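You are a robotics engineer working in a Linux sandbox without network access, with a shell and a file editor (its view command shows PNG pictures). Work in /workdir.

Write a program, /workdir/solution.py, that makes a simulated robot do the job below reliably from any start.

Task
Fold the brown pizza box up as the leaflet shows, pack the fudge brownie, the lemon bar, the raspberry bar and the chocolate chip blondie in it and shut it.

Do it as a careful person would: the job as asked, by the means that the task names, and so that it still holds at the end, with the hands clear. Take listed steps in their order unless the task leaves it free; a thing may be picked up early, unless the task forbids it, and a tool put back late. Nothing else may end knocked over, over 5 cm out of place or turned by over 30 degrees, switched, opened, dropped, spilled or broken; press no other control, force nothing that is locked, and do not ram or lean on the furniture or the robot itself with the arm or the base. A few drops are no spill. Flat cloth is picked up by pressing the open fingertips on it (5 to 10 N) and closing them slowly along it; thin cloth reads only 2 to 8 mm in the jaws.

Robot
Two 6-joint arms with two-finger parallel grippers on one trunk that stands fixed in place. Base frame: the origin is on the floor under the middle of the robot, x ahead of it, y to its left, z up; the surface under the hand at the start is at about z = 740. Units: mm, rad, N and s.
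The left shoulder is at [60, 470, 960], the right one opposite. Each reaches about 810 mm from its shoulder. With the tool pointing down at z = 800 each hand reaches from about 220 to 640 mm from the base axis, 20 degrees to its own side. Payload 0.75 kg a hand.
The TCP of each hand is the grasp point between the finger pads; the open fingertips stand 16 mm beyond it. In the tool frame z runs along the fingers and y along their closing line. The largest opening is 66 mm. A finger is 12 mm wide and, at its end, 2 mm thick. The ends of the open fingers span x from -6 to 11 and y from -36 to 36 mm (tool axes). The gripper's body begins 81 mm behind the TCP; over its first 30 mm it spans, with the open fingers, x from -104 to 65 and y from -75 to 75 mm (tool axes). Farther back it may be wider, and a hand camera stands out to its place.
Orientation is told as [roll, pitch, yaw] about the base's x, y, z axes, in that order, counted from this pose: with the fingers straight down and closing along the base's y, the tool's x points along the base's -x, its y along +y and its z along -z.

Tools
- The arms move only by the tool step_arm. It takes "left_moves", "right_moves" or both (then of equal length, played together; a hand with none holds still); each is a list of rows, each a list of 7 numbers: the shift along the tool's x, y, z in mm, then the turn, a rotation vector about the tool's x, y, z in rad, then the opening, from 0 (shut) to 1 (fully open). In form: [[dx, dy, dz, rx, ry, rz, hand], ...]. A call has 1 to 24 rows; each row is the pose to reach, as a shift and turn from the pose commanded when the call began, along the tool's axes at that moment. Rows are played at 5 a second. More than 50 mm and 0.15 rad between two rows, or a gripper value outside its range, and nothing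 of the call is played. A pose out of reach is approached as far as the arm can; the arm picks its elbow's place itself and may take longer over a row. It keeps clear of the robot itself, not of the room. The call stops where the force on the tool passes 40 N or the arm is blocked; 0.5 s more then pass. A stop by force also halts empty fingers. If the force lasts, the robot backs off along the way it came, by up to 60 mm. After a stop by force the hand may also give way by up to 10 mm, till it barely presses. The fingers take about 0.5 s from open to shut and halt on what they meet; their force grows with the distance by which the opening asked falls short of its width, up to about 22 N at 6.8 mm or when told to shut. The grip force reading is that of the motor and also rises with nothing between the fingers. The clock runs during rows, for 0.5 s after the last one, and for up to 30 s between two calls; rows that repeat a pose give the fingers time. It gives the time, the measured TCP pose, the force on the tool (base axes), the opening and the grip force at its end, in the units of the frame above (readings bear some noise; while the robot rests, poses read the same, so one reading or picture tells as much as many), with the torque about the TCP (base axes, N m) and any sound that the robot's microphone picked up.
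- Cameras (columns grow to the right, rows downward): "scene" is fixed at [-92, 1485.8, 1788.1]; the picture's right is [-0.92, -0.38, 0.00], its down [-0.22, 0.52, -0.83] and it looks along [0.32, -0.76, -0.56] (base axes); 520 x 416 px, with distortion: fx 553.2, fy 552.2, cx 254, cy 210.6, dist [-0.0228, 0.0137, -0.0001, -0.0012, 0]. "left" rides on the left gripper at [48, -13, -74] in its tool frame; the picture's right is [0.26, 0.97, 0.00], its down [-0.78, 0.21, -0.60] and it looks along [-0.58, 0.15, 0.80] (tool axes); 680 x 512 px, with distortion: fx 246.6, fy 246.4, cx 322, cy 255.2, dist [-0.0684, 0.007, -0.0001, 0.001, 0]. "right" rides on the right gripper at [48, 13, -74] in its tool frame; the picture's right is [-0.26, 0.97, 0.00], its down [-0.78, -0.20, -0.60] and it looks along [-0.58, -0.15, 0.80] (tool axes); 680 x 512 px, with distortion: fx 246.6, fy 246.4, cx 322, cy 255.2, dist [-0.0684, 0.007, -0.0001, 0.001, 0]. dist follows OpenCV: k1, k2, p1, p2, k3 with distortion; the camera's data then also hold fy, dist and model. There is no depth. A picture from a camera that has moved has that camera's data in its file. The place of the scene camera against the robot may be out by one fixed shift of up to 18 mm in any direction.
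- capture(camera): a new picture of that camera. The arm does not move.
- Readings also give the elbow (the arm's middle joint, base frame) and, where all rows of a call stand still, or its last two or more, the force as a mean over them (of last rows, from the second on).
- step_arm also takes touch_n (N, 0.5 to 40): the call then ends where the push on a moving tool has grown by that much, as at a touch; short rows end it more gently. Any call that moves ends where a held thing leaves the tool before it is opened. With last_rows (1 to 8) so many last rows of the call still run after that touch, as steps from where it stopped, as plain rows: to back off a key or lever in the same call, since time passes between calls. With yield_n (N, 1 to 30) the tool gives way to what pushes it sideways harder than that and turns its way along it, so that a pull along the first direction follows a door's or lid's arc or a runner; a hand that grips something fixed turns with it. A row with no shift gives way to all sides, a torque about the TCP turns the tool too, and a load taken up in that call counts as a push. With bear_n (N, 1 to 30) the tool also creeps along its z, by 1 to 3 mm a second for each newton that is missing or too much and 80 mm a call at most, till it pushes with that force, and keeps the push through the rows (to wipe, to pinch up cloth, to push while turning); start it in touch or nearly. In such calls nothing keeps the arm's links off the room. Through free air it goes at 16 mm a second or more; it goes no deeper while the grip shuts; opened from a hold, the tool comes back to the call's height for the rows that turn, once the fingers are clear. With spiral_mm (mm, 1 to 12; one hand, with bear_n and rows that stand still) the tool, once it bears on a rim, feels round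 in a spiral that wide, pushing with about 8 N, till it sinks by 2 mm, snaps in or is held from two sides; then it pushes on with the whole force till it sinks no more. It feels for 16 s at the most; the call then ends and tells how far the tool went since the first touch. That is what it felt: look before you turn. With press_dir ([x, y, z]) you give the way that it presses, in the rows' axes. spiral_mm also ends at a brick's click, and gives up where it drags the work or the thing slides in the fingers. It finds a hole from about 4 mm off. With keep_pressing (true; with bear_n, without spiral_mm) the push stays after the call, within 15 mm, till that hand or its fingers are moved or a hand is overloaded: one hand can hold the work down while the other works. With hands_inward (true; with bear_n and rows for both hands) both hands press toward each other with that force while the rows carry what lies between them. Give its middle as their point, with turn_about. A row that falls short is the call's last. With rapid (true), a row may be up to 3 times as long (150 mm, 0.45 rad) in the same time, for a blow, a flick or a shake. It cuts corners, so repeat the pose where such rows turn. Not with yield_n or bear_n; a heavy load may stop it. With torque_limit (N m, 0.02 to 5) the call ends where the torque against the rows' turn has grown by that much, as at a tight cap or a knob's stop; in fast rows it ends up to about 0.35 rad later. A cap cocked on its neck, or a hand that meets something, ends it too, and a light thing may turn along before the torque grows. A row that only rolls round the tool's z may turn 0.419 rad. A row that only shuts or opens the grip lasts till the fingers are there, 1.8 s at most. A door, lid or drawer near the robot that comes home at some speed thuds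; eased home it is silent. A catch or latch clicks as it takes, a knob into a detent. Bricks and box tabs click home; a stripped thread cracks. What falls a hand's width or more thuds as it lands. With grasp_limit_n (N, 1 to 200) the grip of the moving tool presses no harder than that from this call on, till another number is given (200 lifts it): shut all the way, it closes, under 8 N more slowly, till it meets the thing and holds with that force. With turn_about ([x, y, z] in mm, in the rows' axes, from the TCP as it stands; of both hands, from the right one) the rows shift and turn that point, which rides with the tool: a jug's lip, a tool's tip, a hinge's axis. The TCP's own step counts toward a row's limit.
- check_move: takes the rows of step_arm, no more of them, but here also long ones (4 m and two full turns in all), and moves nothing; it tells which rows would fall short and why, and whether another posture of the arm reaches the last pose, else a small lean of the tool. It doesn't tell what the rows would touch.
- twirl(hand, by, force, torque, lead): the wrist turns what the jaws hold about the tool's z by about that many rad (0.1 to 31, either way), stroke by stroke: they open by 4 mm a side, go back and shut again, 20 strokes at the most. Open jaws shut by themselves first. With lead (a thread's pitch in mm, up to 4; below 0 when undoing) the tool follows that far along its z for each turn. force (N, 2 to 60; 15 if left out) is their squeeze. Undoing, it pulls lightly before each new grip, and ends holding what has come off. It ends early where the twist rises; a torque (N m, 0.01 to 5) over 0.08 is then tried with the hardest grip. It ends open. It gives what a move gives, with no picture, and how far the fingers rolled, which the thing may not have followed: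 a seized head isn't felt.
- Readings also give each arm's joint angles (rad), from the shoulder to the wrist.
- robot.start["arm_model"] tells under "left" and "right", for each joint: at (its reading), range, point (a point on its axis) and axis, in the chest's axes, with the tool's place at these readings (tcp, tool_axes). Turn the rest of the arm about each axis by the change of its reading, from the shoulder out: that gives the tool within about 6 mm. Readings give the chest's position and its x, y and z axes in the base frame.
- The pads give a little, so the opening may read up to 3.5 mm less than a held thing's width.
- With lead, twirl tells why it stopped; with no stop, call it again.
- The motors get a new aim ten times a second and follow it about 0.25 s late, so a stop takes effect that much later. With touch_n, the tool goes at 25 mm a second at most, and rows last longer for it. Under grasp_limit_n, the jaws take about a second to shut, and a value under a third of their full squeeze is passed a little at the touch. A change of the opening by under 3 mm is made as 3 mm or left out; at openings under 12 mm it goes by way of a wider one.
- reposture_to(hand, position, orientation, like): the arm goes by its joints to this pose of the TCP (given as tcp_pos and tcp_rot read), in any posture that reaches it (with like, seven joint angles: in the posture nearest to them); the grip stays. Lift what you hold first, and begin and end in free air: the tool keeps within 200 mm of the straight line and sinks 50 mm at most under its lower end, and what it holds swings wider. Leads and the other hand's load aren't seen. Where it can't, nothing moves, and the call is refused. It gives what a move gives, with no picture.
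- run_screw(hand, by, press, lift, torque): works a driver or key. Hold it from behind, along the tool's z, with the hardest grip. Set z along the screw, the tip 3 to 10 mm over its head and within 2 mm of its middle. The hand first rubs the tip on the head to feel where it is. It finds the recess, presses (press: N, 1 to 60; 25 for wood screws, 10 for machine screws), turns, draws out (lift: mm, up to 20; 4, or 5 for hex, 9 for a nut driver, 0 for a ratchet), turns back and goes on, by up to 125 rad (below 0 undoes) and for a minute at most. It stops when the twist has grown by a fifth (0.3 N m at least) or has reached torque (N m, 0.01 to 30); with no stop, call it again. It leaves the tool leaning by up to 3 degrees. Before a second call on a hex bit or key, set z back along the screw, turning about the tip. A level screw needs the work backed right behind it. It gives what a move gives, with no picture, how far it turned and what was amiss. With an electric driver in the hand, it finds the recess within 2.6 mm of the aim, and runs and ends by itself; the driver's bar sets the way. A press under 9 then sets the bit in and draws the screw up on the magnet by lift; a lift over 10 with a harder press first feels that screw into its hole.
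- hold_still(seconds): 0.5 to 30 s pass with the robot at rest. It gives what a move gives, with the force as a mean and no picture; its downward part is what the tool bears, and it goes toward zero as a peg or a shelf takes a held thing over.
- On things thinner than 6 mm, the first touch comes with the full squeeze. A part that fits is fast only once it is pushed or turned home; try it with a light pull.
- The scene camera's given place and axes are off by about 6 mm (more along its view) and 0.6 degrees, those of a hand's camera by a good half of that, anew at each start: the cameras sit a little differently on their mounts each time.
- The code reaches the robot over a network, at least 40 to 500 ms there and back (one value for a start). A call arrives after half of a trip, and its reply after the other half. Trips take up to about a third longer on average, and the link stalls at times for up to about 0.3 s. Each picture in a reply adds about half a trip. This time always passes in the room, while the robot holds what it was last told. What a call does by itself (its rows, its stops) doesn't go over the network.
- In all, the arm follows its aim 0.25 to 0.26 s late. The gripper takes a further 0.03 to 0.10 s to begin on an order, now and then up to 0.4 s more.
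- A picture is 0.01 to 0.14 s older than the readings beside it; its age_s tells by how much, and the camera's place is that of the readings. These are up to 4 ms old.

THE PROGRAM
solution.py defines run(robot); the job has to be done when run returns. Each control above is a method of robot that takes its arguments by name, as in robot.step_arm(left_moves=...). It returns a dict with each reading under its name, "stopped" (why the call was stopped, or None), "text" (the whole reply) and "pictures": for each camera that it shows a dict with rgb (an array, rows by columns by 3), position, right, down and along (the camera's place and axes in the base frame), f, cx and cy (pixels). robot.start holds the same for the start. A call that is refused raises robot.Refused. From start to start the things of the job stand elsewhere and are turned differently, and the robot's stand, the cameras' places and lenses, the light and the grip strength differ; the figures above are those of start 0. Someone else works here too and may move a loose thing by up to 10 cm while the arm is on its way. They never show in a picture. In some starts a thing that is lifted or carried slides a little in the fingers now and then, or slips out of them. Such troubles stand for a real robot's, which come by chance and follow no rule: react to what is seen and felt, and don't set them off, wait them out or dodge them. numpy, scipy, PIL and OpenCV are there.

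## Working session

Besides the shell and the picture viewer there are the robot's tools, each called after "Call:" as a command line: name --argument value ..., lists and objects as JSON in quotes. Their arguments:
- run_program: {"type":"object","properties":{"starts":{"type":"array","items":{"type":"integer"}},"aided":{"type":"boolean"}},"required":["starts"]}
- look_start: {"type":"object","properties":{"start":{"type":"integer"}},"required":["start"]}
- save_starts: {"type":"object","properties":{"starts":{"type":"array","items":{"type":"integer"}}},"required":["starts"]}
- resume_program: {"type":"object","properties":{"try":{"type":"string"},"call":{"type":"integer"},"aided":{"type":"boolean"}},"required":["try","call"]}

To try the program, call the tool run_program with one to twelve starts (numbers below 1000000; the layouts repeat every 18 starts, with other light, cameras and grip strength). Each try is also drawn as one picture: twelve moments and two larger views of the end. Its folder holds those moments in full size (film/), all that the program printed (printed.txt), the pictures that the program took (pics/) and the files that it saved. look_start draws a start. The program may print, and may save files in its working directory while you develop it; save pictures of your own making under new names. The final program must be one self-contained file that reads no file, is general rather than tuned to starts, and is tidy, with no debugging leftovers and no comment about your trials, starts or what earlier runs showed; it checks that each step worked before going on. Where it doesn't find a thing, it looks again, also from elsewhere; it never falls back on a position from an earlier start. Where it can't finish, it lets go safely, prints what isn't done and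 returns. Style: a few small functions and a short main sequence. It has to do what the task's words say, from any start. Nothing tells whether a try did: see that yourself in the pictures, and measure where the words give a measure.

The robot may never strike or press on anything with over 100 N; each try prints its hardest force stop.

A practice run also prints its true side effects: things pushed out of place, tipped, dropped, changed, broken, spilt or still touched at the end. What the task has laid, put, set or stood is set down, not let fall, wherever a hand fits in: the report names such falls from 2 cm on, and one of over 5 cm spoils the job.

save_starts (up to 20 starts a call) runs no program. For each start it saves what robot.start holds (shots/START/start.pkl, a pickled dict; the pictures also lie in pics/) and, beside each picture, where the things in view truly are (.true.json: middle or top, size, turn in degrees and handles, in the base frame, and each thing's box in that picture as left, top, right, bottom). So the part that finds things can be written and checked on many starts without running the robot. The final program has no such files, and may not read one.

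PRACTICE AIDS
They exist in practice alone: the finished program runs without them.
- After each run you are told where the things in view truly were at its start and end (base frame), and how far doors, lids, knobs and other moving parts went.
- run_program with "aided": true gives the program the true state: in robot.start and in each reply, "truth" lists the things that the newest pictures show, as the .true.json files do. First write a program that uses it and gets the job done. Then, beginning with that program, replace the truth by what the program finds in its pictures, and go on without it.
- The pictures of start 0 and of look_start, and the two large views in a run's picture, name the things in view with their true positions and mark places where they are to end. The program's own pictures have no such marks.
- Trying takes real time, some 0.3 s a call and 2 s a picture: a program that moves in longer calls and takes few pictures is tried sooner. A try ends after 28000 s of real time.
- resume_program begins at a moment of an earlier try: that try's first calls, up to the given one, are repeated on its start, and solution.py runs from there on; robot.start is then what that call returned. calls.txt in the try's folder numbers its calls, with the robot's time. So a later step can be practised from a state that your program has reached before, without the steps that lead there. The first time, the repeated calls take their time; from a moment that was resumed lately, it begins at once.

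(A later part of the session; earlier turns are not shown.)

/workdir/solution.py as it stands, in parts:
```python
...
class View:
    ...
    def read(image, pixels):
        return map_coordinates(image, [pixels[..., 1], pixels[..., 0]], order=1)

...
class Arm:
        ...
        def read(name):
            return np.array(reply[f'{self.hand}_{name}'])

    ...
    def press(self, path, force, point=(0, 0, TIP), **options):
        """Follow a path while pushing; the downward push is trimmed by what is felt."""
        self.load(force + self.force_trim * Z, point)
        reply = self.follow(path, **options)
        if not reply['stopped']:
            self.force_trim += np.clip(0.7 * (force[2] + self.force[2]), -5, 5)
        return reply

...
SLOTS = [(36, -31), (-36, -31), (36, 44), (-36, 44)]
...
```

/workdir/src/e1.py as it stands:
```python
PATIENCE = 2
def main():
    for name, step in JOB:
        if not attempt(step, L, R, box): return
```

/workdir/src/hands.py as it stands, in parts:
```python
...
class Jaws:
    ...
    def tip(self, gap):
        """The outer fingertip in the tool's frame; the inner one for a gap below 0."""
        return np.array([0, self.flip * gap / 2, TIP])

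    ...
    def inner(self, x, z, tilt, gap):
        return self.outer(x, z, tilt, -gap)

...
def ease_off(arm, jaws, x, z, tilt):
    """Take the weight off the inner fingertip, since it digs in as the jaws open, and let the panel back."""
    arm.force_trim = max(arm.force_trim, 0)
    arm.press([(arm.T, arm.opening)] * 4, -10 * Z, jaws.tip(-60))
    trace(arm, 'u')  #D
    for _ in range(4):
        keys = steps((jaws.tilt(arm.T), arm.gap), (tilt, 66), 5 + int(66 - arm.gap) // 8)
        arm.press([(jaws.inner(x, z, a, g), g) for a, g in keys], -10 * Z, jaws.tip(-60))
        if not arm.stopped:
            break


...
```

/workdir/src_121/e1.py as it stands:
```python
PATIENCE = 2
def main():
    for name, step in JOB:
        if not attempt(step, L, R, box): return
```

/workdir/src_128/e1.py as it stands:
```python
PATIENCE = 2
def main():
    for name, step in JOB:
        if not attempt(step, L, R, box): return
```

Call:
run_program --starts '[27,33]' --aided true

```text
start 27: the program ran to its end; ended at 385 s after 275 calls; force stops 0; side effects: none; picture: runs/131_start27/film.png
truly, at the start (base frame, mm): brown pizza box middle [458.0, 213.0, 741.0], turned 10.0 degrees; fudge brownie middle [429.0, -55.0, 754.0], turned -85.0 degrees; brown pizza box inside top [458.0, 215.0, 743.0], turned 10.0 degrees; lemon bar middle [432.0, -130.0, 754.0], turned -87.0 degrees; raspberry bar middle [539.0, -51.0, 754.0], turned -89.0 degrees; chocolate chip blondie middle [542.0, -126.0, 754.0], turned -91.0 degrees; small baking sheet middle [485.0, -90.0, 746.0], turned -88.0 degrees; brown pizza box left front ear middle [362.0, 73.0, 741.0], turned to -0.0 degrees (shut 90.0, open 0.0); brown pizza box left side middle [342.0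, 193.0, 741.0], turned to 0.0 degrees (shut 90.0, open 0.0); air vent middle [410.0, -295.0, 751.0], turned -90.0 degrees; brown pizza box inner wall middle [488.0, 33.0, 741.0], turned to -0.0 degrees (shut 90.0, open 0.0); brown pizza box wall top middle [483.0, 62.0, 741.0], turned to -0.0 degrees (shut 90.0, open 0.0); brown pizza box left back ear middle [321.0, 314.0, 741.0], turned to 0.0 degrees (shut 90.0, open 0.0); handle ring middle [325.0, -350.0, 757.0], turned -90.0 degrees; bottle collar middle [500.0, -295.0, 752.0], turned -90.0 degrees; brown pizza box front wall middle [478.0, 91.0, 741.0], turned to -0.0 degrees (shut 90.0, open 0.0)
truly, at the end (base frame, mm): brown pizza box middle [416.0, 227.0, 742.0], turned 6.0 degrees; fudge brownie middle [430.0, -57.0, 754.0], turned -85.0 degrees; brown pizza box inside top [416.0, 228.0, 743.0], turned 6.0 degrees; lemon bar middle [433.0, -132.0, 754.0], turned -87.0 degrees; raspberry bar middle [539.0, -52.0, 754.0], turned -89.0 degrees; chocolate chip blondie middle [543.0, -127.0, 754.0], turned -91.0 degrees; brown pizza box right side middle [515.0, 237.0, 767.0], turned to 73.6 degrees (shut 90.0, open 0.0); brown pizza box right back ear middle [502.0, 359.0, 767.0], turned to -0.4 degrees (shut 90.0, open 0.0); brown pizza box right front ear middle [527.0, 115.0, 767.0], turned to -0.4 degrees (shut 90.0, open 0.0); brown pizza box back wall middle [404.0, 349.0, 742.0], turned to 0.0 degrees (shut 90.0, open 0.0); brown pizza box front wall middle [429.0, 104.0, 742.0], turned to 0.0 degrees (shut 90.0, open 0.0); brown pizza box left side middle [325.0, 217.0, 768.0], turned to 89.0 degrees (shut 90.0, open 0.0); brown pizza box wall top middle [432.0, 74.0, 742.0], turned to 0.1 degrees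 (shut 90.0, open 0.0); brown pizza box inner wall middle [435.0, 45.0, 742.0], turned to 0.1 degrees (shut 90.0, open 0.0); box leaflet middle [783.0, 254.0, 873.0], turned -99.0 degrees; small baking sheet middle [486.0, -92.0, 746.0], turned -88.0 degrees
truly, parts that move: brown pizza box left front ear turns from 90 (shut) to 0 (open) degrees: -0 at the start, -42.1 to -0 on the way, -21.9 at the end; brown pizza box left side turns from 90 (shut) to 0 (open) degrees: 0 at the start, 0 to 150.1 on the way, 89 at the end; brown pizza box inner wall turns from 90 (shut) to 0 (open) degrees: -0 at the start, -0 to 0.1 on the way, 0.1 at the end; brown pizza box wall top turns from 90 (shut) to 0 (open) degrees: -0 at the start, -0 to 0.1 on the way, 0.1 at the end; brown pizza box left back ear turns from 90 (shut) to 0 (open) degrees: 0 at the start, -42.1 to 0 on the way, -22 at the end; brown pizza box front wall turns from 90 (shut) to 0 (open) degrees: -0 at the start, -0 to 0.2 on the way, 0 at the end; brown pizza box lid turns from 90 (shut) to 0 (open) degrees: 0 at the start, -0.1 to 0.1 on the way, 0 at the end; brown pizza box right lid wing turns from 90 (shut) to 0 (open) degrees: 0 at the start, 0 to 0.1 on the way, 0.1 at the end

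start 33: the program ran to its end; ended at 452 s after 284 calls; force stops 0; side effects: none; picture: runs/131_start33/film.png
truly, at the start (base frame, mm): brown pizza box middle [384.0, 136.0, 741.0], turned 34.0 degrees; fudge brownie middle [433.0, -166.0, 754.0], turned 179.0 degrees; brown pizza box inside top [383.0, 138.0, 743.0], turned 34.0 degrees; lemon bar middle [358.0, -162.0, 754.0], turned 177.0 degrees; raspberry bar middle [426.0, -276.0, 754.0], turned 175.0 degrees; chocolate chip blondie middle [351.0, -271.0, 754.0], turned 173.0 degrees; brown pizza box left side middle [286.0, 70.0, 741.0], turned to 0.0 degrees (shut 90.0, open 0.0); brown pizza box back wall middle [315.0, 238.0, 741.0], turned to -0.0 degrees (shut 90.0, open 0.0); brown pizza box left back ear middle [218.0, 171.0, 741.0], turned to 0.0 degrees (shut 90.0, open 0.0); brown pizza box front wall middle [453.0, 34.0, 741.0], turned to -0.0 degrees (shut 90.0, open 0.0); brown pizza box left front ear middle [355.0, -31.0, 741.0], turned to -0.0 degrees (shut 90.0, open 0.0); brown pizza box right side middle [482.0, 203.0, 741.0], turned to 0.0 degrees (shut 90.0, open 0.0); brown pizza box wall top middle [470.0, 10.0, 741.0], turned to -0.0 degrees (shut 90.0, open 0.0); small baking sheet middle [392.0, -219.0, 746.0], turned 176.0 degrees; brown pizza box inner wall middle [487.0, -15.0, 741.0], turned to -0.0 degrees (shut 90.0, open 0.0); brown pizza box right back ear middle [413.0, 304.0, 741.0], turned to 0.0 degrees (shut 90.0, open 0.0)
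truly, at the end (base frame, mm): brown pizza box middle [446.0, 140.0, 742.0], turned 6.0 degrees; fudge brownie middle [433.0, -166.0, 754.0], turned 179.0 degrees; brown pizza box inside top [446.0, 142.0, 743.0], turned 6.0 degrees; lemon bar middle [358.0, -162.0, 754.0], turned 177.0 degrees; raspberry bar middle [426.0, -276.0, 754.0], turned 175.0 degrees; chocolate chip blondie middle [351.0, -271.0, 754.0], turned 173.0 degrees; brown pizza box left side middle [354.0, 130.0, 768.0], turned to 87.7 degrees (shut 90.0, open 0.0); brown pizza box left back ear middle [334.0, 250.0, 768.0], turned to -14.0 degrees (shut 90.0, open 0.0); brown pizza box left front ear middle [361.0, 8.0, 768.0], turned to -14.0 degrees (shut 90.0, open 0.0); brown pizza box back wall middle [432.0, 262.0, 741.0], turned to -0.0 degrees (shut 90.0, open 0.0); brown pizza box front wall middle [460.0, 17.0, 742.0], turned to 0.0 degrees (shut 90.0, open 0.0); brown pizza box right side middle [537.0, 150.0, 768.0], turned to 90.1 degrees (shut 90.0, open 0.0); brown pizza box wall top middle [463.0, -12.0, 742.0], turned to -0.0 degrees (shut 90.0, open 0.0); brown pizza box inner wall middle [467.0, -41.0, 742.0], turned to -0.0 degrees (shut 90.0, open 0.0); brown pizza box right back ear middle [537.0, 270.0, 768.0], turned to -26.2 degrees (shut 90.0, open 0.0); brown pizza box right front ear middle [562.0, 32.0, 768.0], turned to -23.3 degrees (shut 90.0, open 0.0)
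truly, parts that move: brown pizza box left side turns from 90 (shut) to 0 (open) degrees: 0 at the start, 0 to 147 on the way, 87.7 at the end; brown pizza box back wall turns from 90 (shut) to 0 (open) degrees: -0 at the start, -0 to 0.1 on the way, -0 at the end; brown pizza box left back ear turns from 90 (shut) to 0 (open) degrees: 0 at the start, -28.6 to 0.1 on the way, -14 at the end; brown pizza box front wall turns from 90 (shut) to 0 (open) degrees: -0 at the start, -0 to 0.1 on the way, 0 at the end; brown pizza box left front ear turns from 90 (shut) to 0 (open) degrees: -0 at the start, -28.6 to 0.2 on the way, -14 at the end; brown pizza box right side turns from 90 (shut) to 0 (open) degrees: 0 at the start, 0 to 151.9 on the way, 90.1 at the end; brown pizza box wall top turns from 90 (shut) to 0 (open) degrees: -0 at the start, -0 to -0 on the way, -0 at the end; brown pizza box inner wall turns from 90 (shut) to 0 (open) degrees: -0 at the start, -0 to -0 on the way, -0 at the end
```

```bash
cd /workdir; for s in 27 33; do echo == $s; grep -v "^  [0-9]" runs/131_start$s/log.txt | sed -E 's/ (l|r)(f|b)e-?[0-9]+(\([-0-9]+\))?//g; s/,(l|r)(f|b)e-?[0-9]+//g' | cut -c1-260; done; grep "^  [0-9]" runs/131_start27/log.txt | sed -E 's/ +/ /g; s/\[ /[/g' | awk '{f=0; if (match($0,/F\[[^]]*\]/)) {split(substr($0,RSTART+2,RLENGTH-3),a," "); f=sqrt(a[1]^2+a[2]^2+a[3]^2)} if (f>31.5) print}' | cut -c1-150 | head -20
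```

```text
== 27
misfit [3.6 2.1 1.4 3.7 3.8 2.2 1.5 1.7 1.2 1.9 2.5]
gauge [-1.6  2.2  0.   0.   0.   0.5]
46 54s  [459 212] 9 sh0.91 err [-0.4  0.8] -0.1 
     a8[g60 F27 le13] a24[g58 F26 le32] a36[g43 F19 le13] f37[g31 F23 ] f41[g18 F24 ] f46[g6 F22 ] u[g2 F11 ] o<5,0,-1,0>[g66 F1 ]
89 117s  [472 212] 9 sh0.90 err [ 0.1 -0. ] 0.7 le10(13)
     a8[g59 F26 le25] a24[g57 F26 le46] a46<4,-1,0,0>[g52 F27 le71] u<13,4,0,0>[g48 F7 le59] o[g66 F5 le34]
119 158s  [475 211] 8 sh0.89 err [0.3 0.7] 0.7 le34
     a8[g34 F22 le73] f37[g27 F22 le106] f41[g14 F26 le119] f46[g6 F25 le130] u[g6 F11 ] o<4,0,0,0>[g66 F-0 le73]
148 197s  [467 209] 7 sh0.75 err [-0.6  1.6] 0.6 le75
     f28[g52 F20 le104] f32[g36 F19 le129] f35<5,-1,0,0>[g24 F26 le143] u<4,0,1,0>[g19 F6 le149] o<6,1,0,0>[g66 F-1 le90]
172 251s  [482 209] 8 sh0.87 err [0.3 2.4] 0.5 le80(90)
   plan 0.2 12.2 [460. 220.] 8 -1
175 254s  [482 208] 8 sh0.89 err [0.1 1.6] 0.6 le84(90)
     wall<-22,10,-1,0>[g2 F-2 le94]
186 268s  [459 218] 7 sh0.95 err [-0.5  1.3] 0.9 le89
189 270s  [460 218] 7 sh0.94 err [-0.5  1.4] 0.8 le89
   plan 0.2 16.0 [430. 230.] 7 -1
192 272s  [460 218] 7 sh0.94 err [-0.4  1. ] 0.9 le89
     wall<-29,10,0,0>[g2 F-3 le94]
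203 286s  [430 228] 7 sh0.95 err [-0.7 -0. ] 0.3 le89
206 289s  [431 228] 7 sh0.93 err [-0.4  0.1] 0.3 le90
     a8[g62 F26 ri14] a24<-4,0,0,0>[g60 F25 ri33] a46<-7,0,0,0>[g56 F25 ri57]
   ! 241 ['stopped in row 4 (left hand): the held thing left the tool; ']
     u[g44 F6 ri26] o[g65 F8 ]
248 345s  [424 227] 6 sh0.88 err [-0.9  0.2] 0.7 le90 ri23
     a8[g56 F25 ri42] a24[g44 F28 ri75] f37[g35 F17 ri96] f41[g17 F19 ri117] f46<-4,0,0,0>[g4 F18 ri131] u[g4 F14 ] o<-4,-1,0,0>[g66 F16 ri74]
TROUBLE enough
== 33
misfit [2.7 1.9 1.4 2.7 1.7 1.  1.2 1.  0.6 0.5]
gauge [ 7.3 -3.   0.   0.   0.   0. ]
   plan 0.2 7.2 [390. 150.] 34 0
46 60s  [376 135] 34 sh0.91 err [-0.3  0.4] -0.1 
   towed [ 0.  35.   2.7] [390. 150.] 33.9
68 86s  [393 153] 35 sh0.92 err [0.  0.7] 0.2 
71 91s  [394 153] 35 sh0.92 err [0.4 0.7] 0.2 
     a8[g61 F27 ri13] a24[g59 F25 ri32] a46<-4,-1,1,0>[g55 F26 ri57]
   ! 107 ['stopped in row 4 (left hand): the held thing left the tool; ']
     u<-5,-3,-1,0>[g44 F4 ri26] o<-2,-3,0,0>[g64 F13 ]
114 151s  [387 147] 34 sh0.93 err [0.3 0.3] -0.7 ri23
     a8[g54 F26 ri40] a24[g50 F24 ri61] a46[g35 F22 ri101] f46[g25 F28 ri114] f46[g14 F24 ri126] f46[g7 F22 ri139] u[g7 F12] o<-6,-7,-1,0>[g66 F-1 ri80]
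146 202s  [383 141] 34 sh0.92 err [-1.5 -0.4] 0.3 ri77
     f28[g54 F23 ri108] f32[g37 F20 ri135] f35[g22 F22 ri144] u[g21 F14 ri152] o<-7,-6,0,0>[g66 F5 ri91]
171 262s  [387 148] 35 sh0.96 err [0.  0.1] -0.2 ri90
   plan 1.8 4.4 [420. 140.] 5 1
174 265s  [387 147] 35 sh0.93 err [-0.3 -0.6] -0.2 ri90
     wall<32,-9,-29,0>[g2 F2 ri94]
185 282s  [420 139] 6 sh0.91 err [-0.8  0.1] -0.4 ri90
188 285s  [421 139] 6 sh0.91 err [0.2 0.3] -0.4 ri90
     a8[g62 F27 le13] a24[g60 F26 le33] a46<6,-1,0,0>[g56 F25 le59]
   ! 224 ['stopped in row 4 (left hand): the held thing left the tool; ']
     u<8,2,0,0>[g44 F2 le28] o<7,-1,1,0>[g65 F6 ]
231 345s  [431 137] 6 sh0.89 err [ 0.3 -0. ] -0.5 le27 ri91
     a8[g56 F27 le42] a24[g51 F28 le65] a36[g40 F24 le90] f37[g29 F23 le103] f41[g16 F21 le120] f46[g6 F24 le137]
   ! 256 ['stopped in row 4 (left hand): the held thing left the tool; ']
     u<9,0,1,0>[g5 F4 le130] o<4,0,0,0>[g66 F3 le76]
263 394s  [429 138] 6 sh0.65>0.65>0.65 err [-2.5 -0.7] -0.4 le81(76) ri89
     f28[g54 F21 le103] f32[g36 F22 le129] f35[g23 F24 le144] u[g21 F15 le147] o<15,1,1,0>[g66 F-1 le88]
TROUBLE enough
 66 g60.6/47 s5.3 F[-9.7 3. 30.7] ask-24 trim2 z1.4 cmd[-1.5 10.5 -16.9] box[459. 212. 741.] t0 le2 ri0 
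 105 g60.0/46 s6.0 F[-7.4 4.3 33.1] ask-21 trim5 z1.6 cmd[-3.9 7.2 -15. ] box[470. 213. 741.] t0 le14 ri0 
 125 g65.8/66 s0.1 F[-1.3 2.5 32.8] ask-21 trim5 z0.4 cmd[-6.8 6.6 -15.2] box[473. 212. 742.] t0 le34 ri0 
```

```bash
cd /workdir && python - <<'EOF'
def edit(p, *pairs):
    s=open(p).read()
    for a,b in pairs:
        assert s.count(a)==1,(s.count(a),a)
        s=s.replace(a,b)
    open(p,'w').write(s)
edit('src/hands.py', ('''    arm.press([(arm.T, arm.opening)] * 4, -10 * Z, jaws.tip(-60))
''','''    arm.press([(arm.T, arm.opening)] * 3, -18 * Z, jaws.tip(-60))
    arm.press([(arm.T, arm.gap if arm.gap > arm.opening + 6 else arm.opening)] * 3, -11 * Z, jaws.tip(-60))
'''), ('''        arm.press([(jaws.inner(x, z, a, g), g) for a, g in keys], -10 * Z, jaws.tip(-60))''','''        arm.press([(jaws.inner(x, z, a, g), g) for a, g in keys], -12 * Z, jaws.tip(-60))'''))
edit('src/e1.py', ('PATIENCE = 2','PATIENCE = 4'))
EOF
python mk.py e1 && python -c "import ast;ast.parse(open('solution.py').read())" && rm -f log.txt
```

```text
(no output)
```

Call:
run_program --starts '[27,36,43,50,52,53,38,40,45,48,49,51]' --aided true

```text
start 27: the program ran to its end; ended at 2459 s after 1466 calls; force stops 0; side effects: none; picture: runs/132_start27/film.png
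truly, at the start (base frame, mm): brown pizza box middle [458.0, 213.0, 741.0], turned 10.0 degrees; fudge brownie middle [429.0, -55.0, 754.0], turned -85.0 degrees; brown pizza box inside top [458.0, 215.0, 743.0], turned 10.0 degrees; lemon bar middle [432.0, -130.0, 754.0], turned -87.0 degrees; raspberry bar middle [539.0, -51.0, 754.0], turned -89.0 degrees; chocolate chip blondie middle [542.0, -126.0, 754.0], turned -91.0 degrees; small baking sheet middle [485.0, -90.0, 746.0], turned -88.0 degrees; brown pizza box left front ear middle [362.0, 73.0, 741.0], turned to -0.0 degrees (shut 90.0, open 0.0); brown pizza box left side middle [342.0, 193.0, 741.0], turned to 0.0 degrees (shut 90.0, open 0.0); air vent middle [410.0, -295.0, 751.0], turned -90.0 degrees; brown pizza box inner wall middle [488.0, 33.0, 741.0], turned to -0.0 degrees (shut 90.0, open 0.0); brown pizza box wall top middle [483.0, 62.0, 741.0], turned to -0.0 degrees (shut 90.0, open 0.0); brown pizza box left back ear middle [321.0, 314.0, 741.0], turned to 0.0 degrees (shut 90.0, open 0.0); handle ring middle [325.0, -350.0, 757.0], turned -90.0 degrees; bottle collar middle [500.0, -295.0, 752.0], turned -90.0 degrees; brown pizza box front wall middle [478.0, 91.0, 741.0], turned to -0.0 degrees (shut 90.0, open 0.0)
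truly, at the end (base frame, mm): brown pizza box inside top [485.0, 184.0, 743.0], turned -10.0 degrees; brown pizza box wall top middle [468.0, 90.0, 795.0], turned to 77.6 degrees (shut 90.0, open 0.0); brown pizza box lid middle [485.0, 187.0, 792.0], turned to 92.2 degrees (shut 90.0, open 0.0); air vent middle [410.0, -295.0, 751.0], turned -90.0 degrees; brown pizza box inner wall middle [469.0, 94.0, 770.0], turned to 101.4 degrees (shut 90.0, open 0.0); small baking sheet middle [486.0, -92.0, 746.0], turned -88.0 degrees; brown pizza box lid flap middle [470.0, 97.0, 767.0], turned to 87.9 degrees (shut 90.0, open 0.0); brown pizza box front wall middle [468.0, 87.0, 768.0], turned to 89.6 degrees (shut 90.0, open 0.0); brown pizza box left lid wing middle [401.0, 199.0, 771.0], turned to 94.3 degrees (shut 90.0, open 0.0); brown pizza box left side middle [394.0, 198.0, 768.0], turned to 89.4 degrees (shut 90.0, open 0.0); bottle collar middle [500.0, -295.0, 752.0], turned -90.0 degrees; brown pizza box right side middle [575.0, 166.0, 768.0], turned to 89.4 degrees (shut 90.0, open 0.0); brown pizza box back wall middle [501.0, 277.0, 768.0], turned to 89.3 degrees (shut 90.0, open 0.0); handle ring middle [325.0, -350.0, 757.0], turned -90.0 degrees; bottle nipple middle [400.0, -380.0, 758.0], turned -90.0 degrees; training bottle middle [485.0, -390.0, 789.0], turned -90.0 degrees
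truly, parts that move: brown pizza box left front ear turns from 90 (shut) to 0 (open) degrees: -0 at the start, -50.7 to 136.2 on the way, 89.6 at the end; brown pizza box left side turns from 90 (shut) to 0 (open) degrees: 0 at the start, 0 to 152.4 on the way, 89.4 at the end; brown pizza box inner wall turns from 90 (shut) to 0 (open) degrees: -0 at the start, -0 to 140.8 on the way, 101.4 at the end; brown pizza box wall top turns from 90 (shut) to 0 (open) degrees: -0 at the start, -0 to 80.8 on the way, 77.6 at the end; brown pizza box left back ear turns from 90 (shut) to 0 (open) degrees: 0 at the start, -50.7 to 141.1 on the way, 89.6 at the end; brown pizza box front wall turns from 90 (shut) to 0 (open) degrees: -0 at the start, -0.3 to 92.4 on the way, 89.6 at the end; brown pizza box lid turns from 90 (shut) to 0 (open) degrees: 0 at the start, -1.4 to 92.2 on the way, 92.2 at the end; brown pizza box right lid wing turns from 90 (shut) to 0 (open) degrees: 0 at the start, 0 to 159.4 on the way, 95.4 at the end

start 36: the program ran to its end; ended at 2978 s after 1429 calls; force stops 0; side effects: none; picture: runs/132_start36/film.png
truly, at the start (base frame, mm): brown pizza box middle [458.0, 199.0, 741.0], turned 17.0 degrees; fudge brownie middle [595.0, -283.0, 754.0], turned 74.0 degrees; brown pizza box inside top [457.0, 201.0, 743.0], turned 17.0 degrees; lemon bar middle [619.0, -212.0, 754.0], turned 72.0 degrees; raspberry bar middle [491.0, -247.0, 754.0], turned 70.0 degrees; chocolate chip blondie middle [515.0, -176.0, 754.0], turned 68.0 degrees; brown pizza box left front ear middle [380.0, 48.0, 741.0], turned to -0.0 degrees (shut 90.0, open 0.0); brown pizza box left side middle [345.0, 165.0, 741.0], turned to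 0.0 degrees (shut 90.0, open 0.0); air vent middle [360.0, -395.0, 751.0], turned -90.0 degrees; bottle collar middle [450.0, -395.0, 752.0], turned -90.0 degrees; brown pizza box front wall middle [493.0, 81.0, 741.0], turned to -0.0 degrees (shut 90.0, open 0.0); small baking sheet middle [555.0, -230.0, 746.0], turned 71.0 degrees; brown pizza box left back ear middle [309.0, 283.0, 741.0], turned to 0.0 degrees (shut 90.0, open 0.0); brown pizza box wall top middle [502.0, 53.0, 741.0], turned to -0.0 degrees (shut 90.0, open 0.0); brown pizza box inner wall middle [510.0, 24.0, 741.0], turned to -0.0 degrees (shut 90.0, open 0.0); training bottle middle [435.0, -490.0, 789.0], turned -90.0 degrees
truly, at the end (base frame, mm): brown pizza box inside top [446.0, 164.0, 743.0], turned 5.0 degrees; brown pizza box wall top middle [453.0, 69.0, 795.0], turned to 82.4 degrees (shut 90.0, open 0.0); brown pizza box lid middle [445.0, 168.0, 791.0], turned to 92.3 degrees (shut 90.0, open 0.0); brown pizza box inner wall middle [453.0, 73.0, 769.0], turned to 96.8 degrees (shut 90.0, open 0.0); brown pizza box front wall middle [454.0, 66.0, 768.0], turned to 89.5 degrees (shut 90.0, open 0.0); brown pizza box lid flap middle [453.0, 76.0, 766.0], turned to 87.8 degrees (shut 90.0, open 0.0); brown pizza box left lid wing middle [361.0, 158.0, 770.0], turned to 94.7 degrees (shut 90.0, open 0.0); brown pizza box left side middle [354.0, 155.0, 768.0], turned to 89.5 degrees (shut 90.0, open 0.0); brown pizza box right side middle [537.0, 170.0, 768.0], turned to 89.5 degrees (shut 90.0, open 0.0); small baking sheet middle [555.0, -229.0, 746.0], turned 71.0 degrees; brown pizza box back wall middle [438.0, 259.0, 768.0], turned to 89.7 degrees (shut 90.0, open 0.0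); air vent middle [360.0, -395.0, 751.0], turned -90.0 degrees; bottle collar middle [450.0, -395.0, 752.0], turned -90.0 degrees; box leaflet middle [746.0, 147.0, 873.0], turned -92.0 degrees; training bottle middle [435.0, -490.0, 789.0], turned -90.0 degrees; handle ring middle [275.0, -450.0, 757.0], turned -90.0 degrees
truly, parts that move: brown pizza box left front ear turns from 90 (shut) to 0 (open) degrees: -0 at the start, -27.9 to 144.2 on the way, 89.6 at the end; brown pizza box left side turns from 90 (shut) to 0 (open) degrees: 0 at the start, 0 to 146.7 on the way, 89.5 at the end; brown pizza box front wall turns from 90 (shut) to 0 (open) degrees: -0 at the start, -0.2 to 90.5 on the way, 89.5 at the end; brown pizza box left back ear turns from 90 (shut) to 0 (open) degrees: 0 at the start, -27.9 to 140.7 on the way, 89.6 at the end; brown pizza box wall top turns from 90 (shut) to 0 (open) degrees: -0 at the start, -0 to 85.2 on the way, 82.4 at the end; brown pizza box inner wall turns from 90 (shut) to 0 (open) degrees: -0 at the start, -0 to 141 on the way, 96.8 at the end; brown pizza box right lid wing turns from 90 (shut) to 0 (open) degrees: 0 at the start, 0 to 159.1 on the way, 93.8 at the end; brown pizza box lid turns from 90 (shut) to 0 (open) degrees: 0 at the start, -1.5 to 92.3 on the way, 92.3 at the end

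start 43: the program ran to its end; ended at 2426 s after 1423 calls; force stops 0; side effects: none; picture: runs/132_start43/film.png
truly, at the start (base frame, mm): brown pizza box middle [458.0, 196.0, 741.0], turned -18.0 degrees; fudge brownie middle [457.0, -206.0, 754.0], turned -48.0 degrees; brown pizza box inside top [459.0, 198.0, 743.0], turned -18.0 degrees; lemon bar middle [504.0, -264.0, 754.0], turned -50.0 degrees; raspberry bar middle [543.0, -137.0, 754.0], turned -52.0 degrees; chocolate chip blondie middle [590.0, -195.0, 754.0], turned -54.0 degrees; brown pizza box left front ear middle [308.0, 117.0, 741.0], turned to -0.0 degrees (shut 90.0, open 0.0); brown pizza box left side middle [346.0, 234.0, 741.0], turned to 0.0 degrees (shut 90.0, open 0.0); brown pizza box front wall middle [419.0, 79.0, 741.0], turned to -0.0 degrees (shut 90.0, open 0.0); brown pizza box wall top middle [410.0, 51.0, 741.0], turned to -0.0 degrees (shut 90.0, open 0.0); brown pizza box inner wall middle [401.0, 23.0, 741.0], turned to -0.0 degrees (shut 90.0, open 0.0); small baking sheet middle [524.0, -201.0, 746.0], turned -51.0 degrees; brown pizza box left back ear middle [385.0, 350.0, 741.0], turned to 0.0 degrees (shut 90.0, open 0.0); brown pizza box right front ear middle [532.0, 43.0, 741.0], turned to -0.0 degrees (shut 90.0, open 0.0); brown pizza box back wall middle [497.0, 314.0, 741.0], turned to -0.0 degrees (shut 90.0, open 0.0); brown pizza box right side middle [570.0, 159.0, 741.0], turned to 0.0 degrees (shut 90.0, open 0.0)
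truly, at the end (base frame, mm): brown pizza box inside top [451.0, 172.0, 743.0], turned -1.0 degrees; brown pizza box wall top middle [450.0, 76.0, 795.0], turned to 81.2 degrees (shut 90.0, open 0.0); brown pizza box lid middle [451.0, 175.0, 791.0], turned to 92.7 degrees (shut 90.0, open 0.0); brown pizza box inner wall middle [450.0, 80.0, 769.0], turned to 98.0 degrees (shut 90.0, open 0.0); brown pizza box front wall middle [450.0, 73.0, 768.0], turned to 89.5 degrees (shut 90.0, open 0.0); brown pizza box lid flap middle [450.0, 84.0, 766.0], turned to 87.4 degrees (shut 90.0, open 0.0); brown pizza box left lid wing middle [366.0, 174.0, 770.0], turned to 93.7 degrees (shut 90.0, open 0.0); small baking sheet middle [524.0, -201.0, 746.0], turned -51.0 degrees; brown pizza box left side middle [360.0, 171.0, 768.0], turned to 90.1 degrees (shut 90.0, open 0.0); brown pizza box right side middle [543.0, 169.0, 768.0], turned to 89.5 degrees (shut 90.0, open 0.0); brown pizza box back wall middle [452.0, 267.0, 768.0], turned to 89.3 degrees (shut 90.0, open 0.0); air vent middle [460.0, -395.0, 751.0], turned -90.0 degrees; bottle collar middle [550.0, -395.0, 752.0], turned -90.0 degrees; training bottle middle [535.0, -490.0, 789.0], turned -90.0 degrees; travel cap middle [635.0, -410.0, 761.0], turned -90.0 degrees; box leaflet middle [839.0, 165.0, 873.0], turned -94.0 degrees
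truly, parts that move: brown pizza box left front ear turns from 90 (shut) to 0 (open) degrees: -0 at the start, -36.8 to 145.4 on the way, 89.6 at the end; brown pizza box left side turns from 90 (shut) to 0 (open) degrees: 0 at the start, 0 to 148.8 on the way, 90.1 at the end; brown pizza box front wall turns from 90 (shut) to 0 (open) degrees: -0 at the start, -0.1 to 91.1 on the way, 89.5 at the end; brown pizza box wall top turns from 90 (shut) to 0 (open) degrees: -0 at the start, -0 to 84.1 on the way, 81.2 at the end; brown pizza box inner wall turns from 90 (shut) to 0 (open) degrees: -0 at the start, -0 to 147.1 on the way, 98 at the end; brown pizza box left back ear turns from 90 (shut) to 0 (open) degrees: 0 at the start, -36.7 to 143.9 on the way, 89.6 at the end; brown pizza box right front ear turns from 90 (shut) to 0 (open) degrees: -0 at the start, -46.6 to 131.8 on the way, 89.6 at the end; brown pizza box back wall turns from 90 (shut) to 0 (open) degrees: -0 at the start, -2.5 to 90.5 on the way, 89.3 at the end

start 50: the program ran to its end; ended at 3738 s after 2126 calls; force stops 1, the hardest at 46 N; side effects: none; picture: runs/132_start50/film.png
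truly, at the start (base frame, mm): brown pizza box middle [397.0, 294.0, 741.0], turned -14.0 degrees; fudge brownie middle [370.0, -104.0, 754.0], turned -6.0 degrees; brown pizza box inside top [397.0, 296.0, 743.0], turned -14.0 degrees; lemon bar middle [445.0, -115.0, 754.0], turned -8.0 degrees; raspberry bar middle [387.0, 5.0, 754.0], turned -10.0 degrees; chocolate chip blondie middle [461.0, -7.0, 754.0], turned -12.0 degrees; brown pizza box left side middle [282.0, 324.0, 741.0], turned to 0.0 degrees (shut 90.0, open 0.0); brown pizza box front wall middle [366.0, 175.0, 741.0], turned to -0.0 degrees (shut 90.0, open 0.0); brown pizza box left front ear middle [252.0, 205.0, 741.0], turned to -0.0 degrees (shut 90.0, open 0.0); brown pizza box wall top middle [358.0, 146.0, 741.0], turned to -0.0 degrees (shut 90.0, open 0.0); brown pizza box back wall middle [427.0, 414.0, 741.0], turned to -0.0 degrees (shut 90.0, open 0.0); brown pizza box left back ear middle [313.0, 442.0, 741.0], turned to 0.0 degrees (shut 90.0, open 0.0); brown pizza box inner wall middle [351.0, 117.0, 741.0], turned to -0.0 degrees (shut 90.0, open 0.0); brown pizza box right side middle [511.0, 265.0, 741.0], turned to 0.0 degrees (shut 90.0, open 0.0); small baking sheet middle [416.0, -55.0, 746.0], turned -9.0 degrees; brown pizza box right front ear middle [480.0, 146.0, 741.0], turned to -0.0 degrees (shut 90.0, open 0.0)
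truly, at the end (base frame, mm): brown pizza box middle [502.0, 194.0, 741.0], turned 0.0 degrees; fudge brownie middle [539.0, 227.0, 753.0], turned 2.0 degrees; lemon bar middle [460.0, 229.0, 753.0], turned 2.0 degrees; raspberry bar middle [539.0, 140.0, 753.0], turned -1.0 degrees; chocolate chip blondie middle [465.0, 139.0, 753.0], turned 0.0 degrees; brown pizza box lid flap middle [502.0, 130.0, 911.0], turned to -22.5 degrees (shut 90.0, open 0.0); brown pizza box lid middle [502.0, 220.0, 844.0], turned to 63.8 degrees (shut 90.0, open 0.0); brown pizza box left lid wing middle [416.0, 206.0, 828.0], turned to 93.1 degrees (shut 90.0, open 0.0); brown pizza box right lid wing middle [588.0, 206.0, 828.0], turned to 91.8 degrees (shut 90.0, open 0.0); brown pizza box wall top middle [502.0, 101.0, 795.0], turned to 82.4 degrees (shut 90.0, open 0.0); bottle collar middle [450.0, -245.0, 752.0], turned -90.0 degrees; small baking sheet middle [413.0, -71.0, 746.0], turned -8.0 degrees; brown pizza box inner wall middle [502.0, 105.0, 769.0], turned to 96.8 degrees (shut 90.0, open 0.0); brown pizza box front wall middle [502.0, 98.0, 768.0], turned to 89.5 degrees (shut 90.0, open 0.0); training bottle middle [435.0, -340.0, 789.0], turned -90.0 degrees; travel cap middle [535.0, -260.0, 761.0], turned -90.0 degrees
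truly, parts that move: brown pizza box left side turns from 90 (shut) to 0 (open) degrees: 0 at the start, 0 to 149.2 on the way, 91.5 at the end; brown pizza box front wall turns from 90 (shut) to 0 (open) degrees: -0 at the start, -0.4 to 93 on the way, 89.5 at the end; brown pizza box left front ear turns from 90 (shut) to 0 (open) degrees: -0 at the start, -38.4 to 138.1 on the way, 89.6 at the end; brown pizza box wall top turns from 90 (shut) to 0 (open) degrees: -0 at the start, -0 to 86.9 on the way, 82.4 at the end; brown pizza box back wall turns from 90 (shut) to 0 (open) degrees: -0 at the start, -2.7 to 90.5 on the way, 83.5 at the end; brown pizza box left back ear turns from 90 (shut) to 0 (open) degrees: 0 at the start, -38.4 to 142.5 on the way, 89.4 at the end; brown pizza box inner wall turns from 90 (shut) to 0 (open) degrees: -0 at the start, -0 to 131.2 on the way, 96.8 at the end; brown pizza box right side turns from 90 (shut) to 0 (open) degrees: 0 at the start, 0 to 137.5 on the way, 89.5 at the end

start 52: the program ran to its end; ended at 2452 s after 1342 calls; force stops 0; side effects: none; picture: runs/132_start52/film.png
truly, at the start (base frame, mm): brown pizza box middle [399.0, 158.0, 741.0], turned 25.0 degrees; fudge brownie middle [376.0, -182.0, 754.0], turned -81.0 degrees; brown pizza box inside top [399.0, 160.0, 743.0], turned 25.0 degrees; lemon bar middle [383.0, -257.0, 754.0], turned -83.0 degrees; raspberry bar middle [485.0, -172.0, 754.0], turned -85.0 degrees; chocolate chip blondie middle [493.0, -246.0, 754.0], turned -87.0 degrees; small baking sheet middle [434.0, -214.0, 746.0], turned -84.0 degrees; brown pizza box left side middle [292.0, 108.0, 741.0], turned to 0.0 degrees (shut 90.0, open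 0.0); brown pizza box left front ear middle [344.0, -3.0, 741.0], turned to -0.0 degrees (shut 90.0, open 0.0); brown pizza box left back ear middle [241.0, 220.0, 741.0], turned to 0.0 degrees (shut 90.0, open 0.0); brown pizza box inner wall middle [476.0, -8.0, 741.0], turned to -0.0 degrees (shut 90.0, open 0.0); brown pizza box front wall middle [451.0, 46.0, 741.0], turned to -0.0 degrees (shut 90.0, open 0.0); brown pizza box back wall middle [348.0, 270.0, 741.0], turned to -0.0 degrees (shut 90.0, open 0.0); brown pizza box wall top middle [464.0, 19.0, 741.0], turned to -0.0 degrees (shut 90.0, open 0.0); brown pizza box left lid wing middle [199.0, 335.0, 741.0], turned to 0.0 degrees (shut 90.0, open 0.0); air vent middle [360.0, -445.0, 751.0], turned -90.0 degrees
truly, at the end (base frame, mm): brown pizza box inside top [460.0, 148.0, 743.0], turned -2.0 degrees; small baking sheet middle [434.0, -214.0, 746.0], turned -85.0 degrees; brown pizza box lid middle [460.0, 152.0, 791.0], turned to 92.3 degrees (shut 90.0, open 0.0); brown pizza box wall top middle [457.0, 53.0, 795.0], turned to 78.9 degrees (shut 90.0, open 0.0); brown pizza box inner wall middle [457.0, 57.0, 770.0], turned to 100.2 degrees (shut 90.0, open 0.0); brown pizza box lid flap middle [457.0, 61.0, 766.0], turned to 87.9 degrees (shut 90.0, open 0.0); brown pizza box left lid wing middle [375.0, 152.0, 770.0], turned to 94.9 degrees (shut 90.0, open 0.0); brown pizza box front wall middle [457.0, 50.0, 768.0], turned to 89.6 degrees (shut 90.0, open 0.0); brown pizza box left side middle [368.0, 150.0, 768.0], turned to 89.5 degrees (shut 90.0, open 0.0); brown pizza box right side middle [552.0, 144.0, 768.0], turned to 89.5 degrees (shut 90.0, open 0.0); brown pizza box back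 wall middle [463.0, 243.0, 768.0], turned to 89.8 degrees (shut 90.0, open 0.0); box leaflet middle [700.0, 133.0, 873.0], turned -82.0 degrees
truly, parts that move: brown pizza box left side turns from 90 (shut) to 0 (open) degrees: 0 at the start, 0 to 142.8 on the way, 89.5 at the end; brown pizza box left front ear turns from 90 (shut) to 0 (open) degrees: -0 at the start, -18.6 to 140.9 on the way, 89.6 at the end; brown pizza box left back ear turns from 90 (shut) to 0 (open) degrees: 0 at the start, -18.6 to 141.2 on the way, 89.6 at the end; brown pizza box inner wall turns from 90 (shut) to 0 (open) degrees: -0 at the start, -0 to 139.2 on the way, 100.2 at the end; brown pizza box front wall turns from 90 (shut) to 0 (open) degrees: -0 at the start, -0.1 to 93.5 on the way, 89.6 at the end; brown pizza box back wall turns from 90 (shut) to 0 (open) degrees: -0 at the start, -1.8 to 90.5 on the way, 89.8 at the end; brown pizza box wall top turns from 90 (shut) to 0 (open) degrees: -0 at the start, -0 to 81.4 on the way, 78.9 at the end; brown pizza box left lid wing turns from 90 (shut) to 0 (open) degrees: 0 at the start, 0 to 160.7 on the way, 94.9 at the end

start 53: the program ran to its end; ended at 2744 s after 1533 calls; force stops 1, the hardest at 40 N; side effects: none; picture: runs/132_start53/film.png
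truly, at the start (base frame, mm): brown pizza box middle [560.0, 300.0, 741.0], turned -1.0 degrees; fudge brownie middle [462.0, -44.0, 754.0], turned -101.0 degrees; brown pizza box inside top [560.0, 302.0, 743.0], turned -1.0 degrees; lemon bar middle [444.0, -117.0, 754.0], turned -103.0 degrees; raspberry bar middle [569.0, -70.0, 754.0], turned -105.0 degrees; chocolate chip blondie middle [551.0, -143.0, 754.0], turned -107.0 degrees; brown pizza box left front ear middle [441.0, 179.0, 741.0], turned to -0.0 degrees (shut 90.0, open 0.0); brown pizza box left side middle [442.0, 301.0, 741.0], turned to 0.0 degrees (shut 90.0, open 0.0); brown pizza box front wall middle [559.0, 177.0, 741.0], turned to -0.0 degrees (shut 90.0, open 0.0); brown pizza box wall top middle [559.0, 147.0, 741.0], turned to -0.0 degrees (shut 90.0, open 0.0); brown pizza box inner wall middle [558.0, 118.0, 741.0], turned to -0.0 degrees (shut 90.0, open 0.0); brown pizza box left back ear middle [444.0, 424.0, 741.0], turned to 0.0 degrees (shut 90.0, open 0.0); bottle nipple middle [450.0, -380.0, 758.0], turned -90.0 degrees; training bottle middle [535.0, -390.0, 789.0], turned -90.0 degrees; handle ring middle [375.0, -350.0, 757.0], turned -90.0 degrees; brown pizza box back wall middle [562.0, 423.0, 741.0], turned to -0.0 degrees (shut 90.0, open 0.0)
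truly, at the end (base frame, mm): brown pizza box inside top [391.0, 262.0, 743.0], turned -4.0 degrees; brown pizza box wall top middle [384.0, 167.0, 795.0], turned to 85.8 degrees (shut 90.0, open 0.0); brown pizza box lid middle [392.0, 267.0, 792.0], turned to 93.7 degrees (shut 90.0, open 0.0); brown pizza box inner wall middle [385.0, 171.0, 769.0], turned to 93.4 degrees (shut 90.0, open 0.0); brown pizza box lid flap middle [385.0, 176.0, 767.0], turned to 86.2 degrees (shut 90.0, open 0.0); brown pizza box front wall middle [384.0, 164.0, 768.0], turned to 89.5 degrees (shut 90.0, open 0.0); brown pizza box left lid wing middle [306.0, 271.0, 771.0], turned to 94.0 degrees (shut 90.0, open 0.0); brown pizza box left side middle [300.0, 267.0, 768.0], turned to 89.7 degrees (shut 90.0, open 0.0); brown pizza box right side middle [483.0, 254.0, 768.0], turned to 89.5 degrees (shut 90.0, open 0.0); brown pizza box back wall middle [398.0, 358.0, 768.0], turned to 88.1 degrees (shut 90.0, open 0.0); small baking sheet middle [507.0, -93.0, 746.0], turned -104.0 degrees; air vent middle [460.0, -295.0, 751.0], turned -90.0 degrees; handle ring middle [375.0, -350.0, 757.0], turned -90.0 degrees; bottle collar middle [550.0, -295.0, 752.0], turned -90.0 degrees; bottle nipple middle [450.0, -380.0, 758.0], turned -90.0 degrees; training bottle middle [535.0, -390.0, 789.0], turned -90.0 degrees
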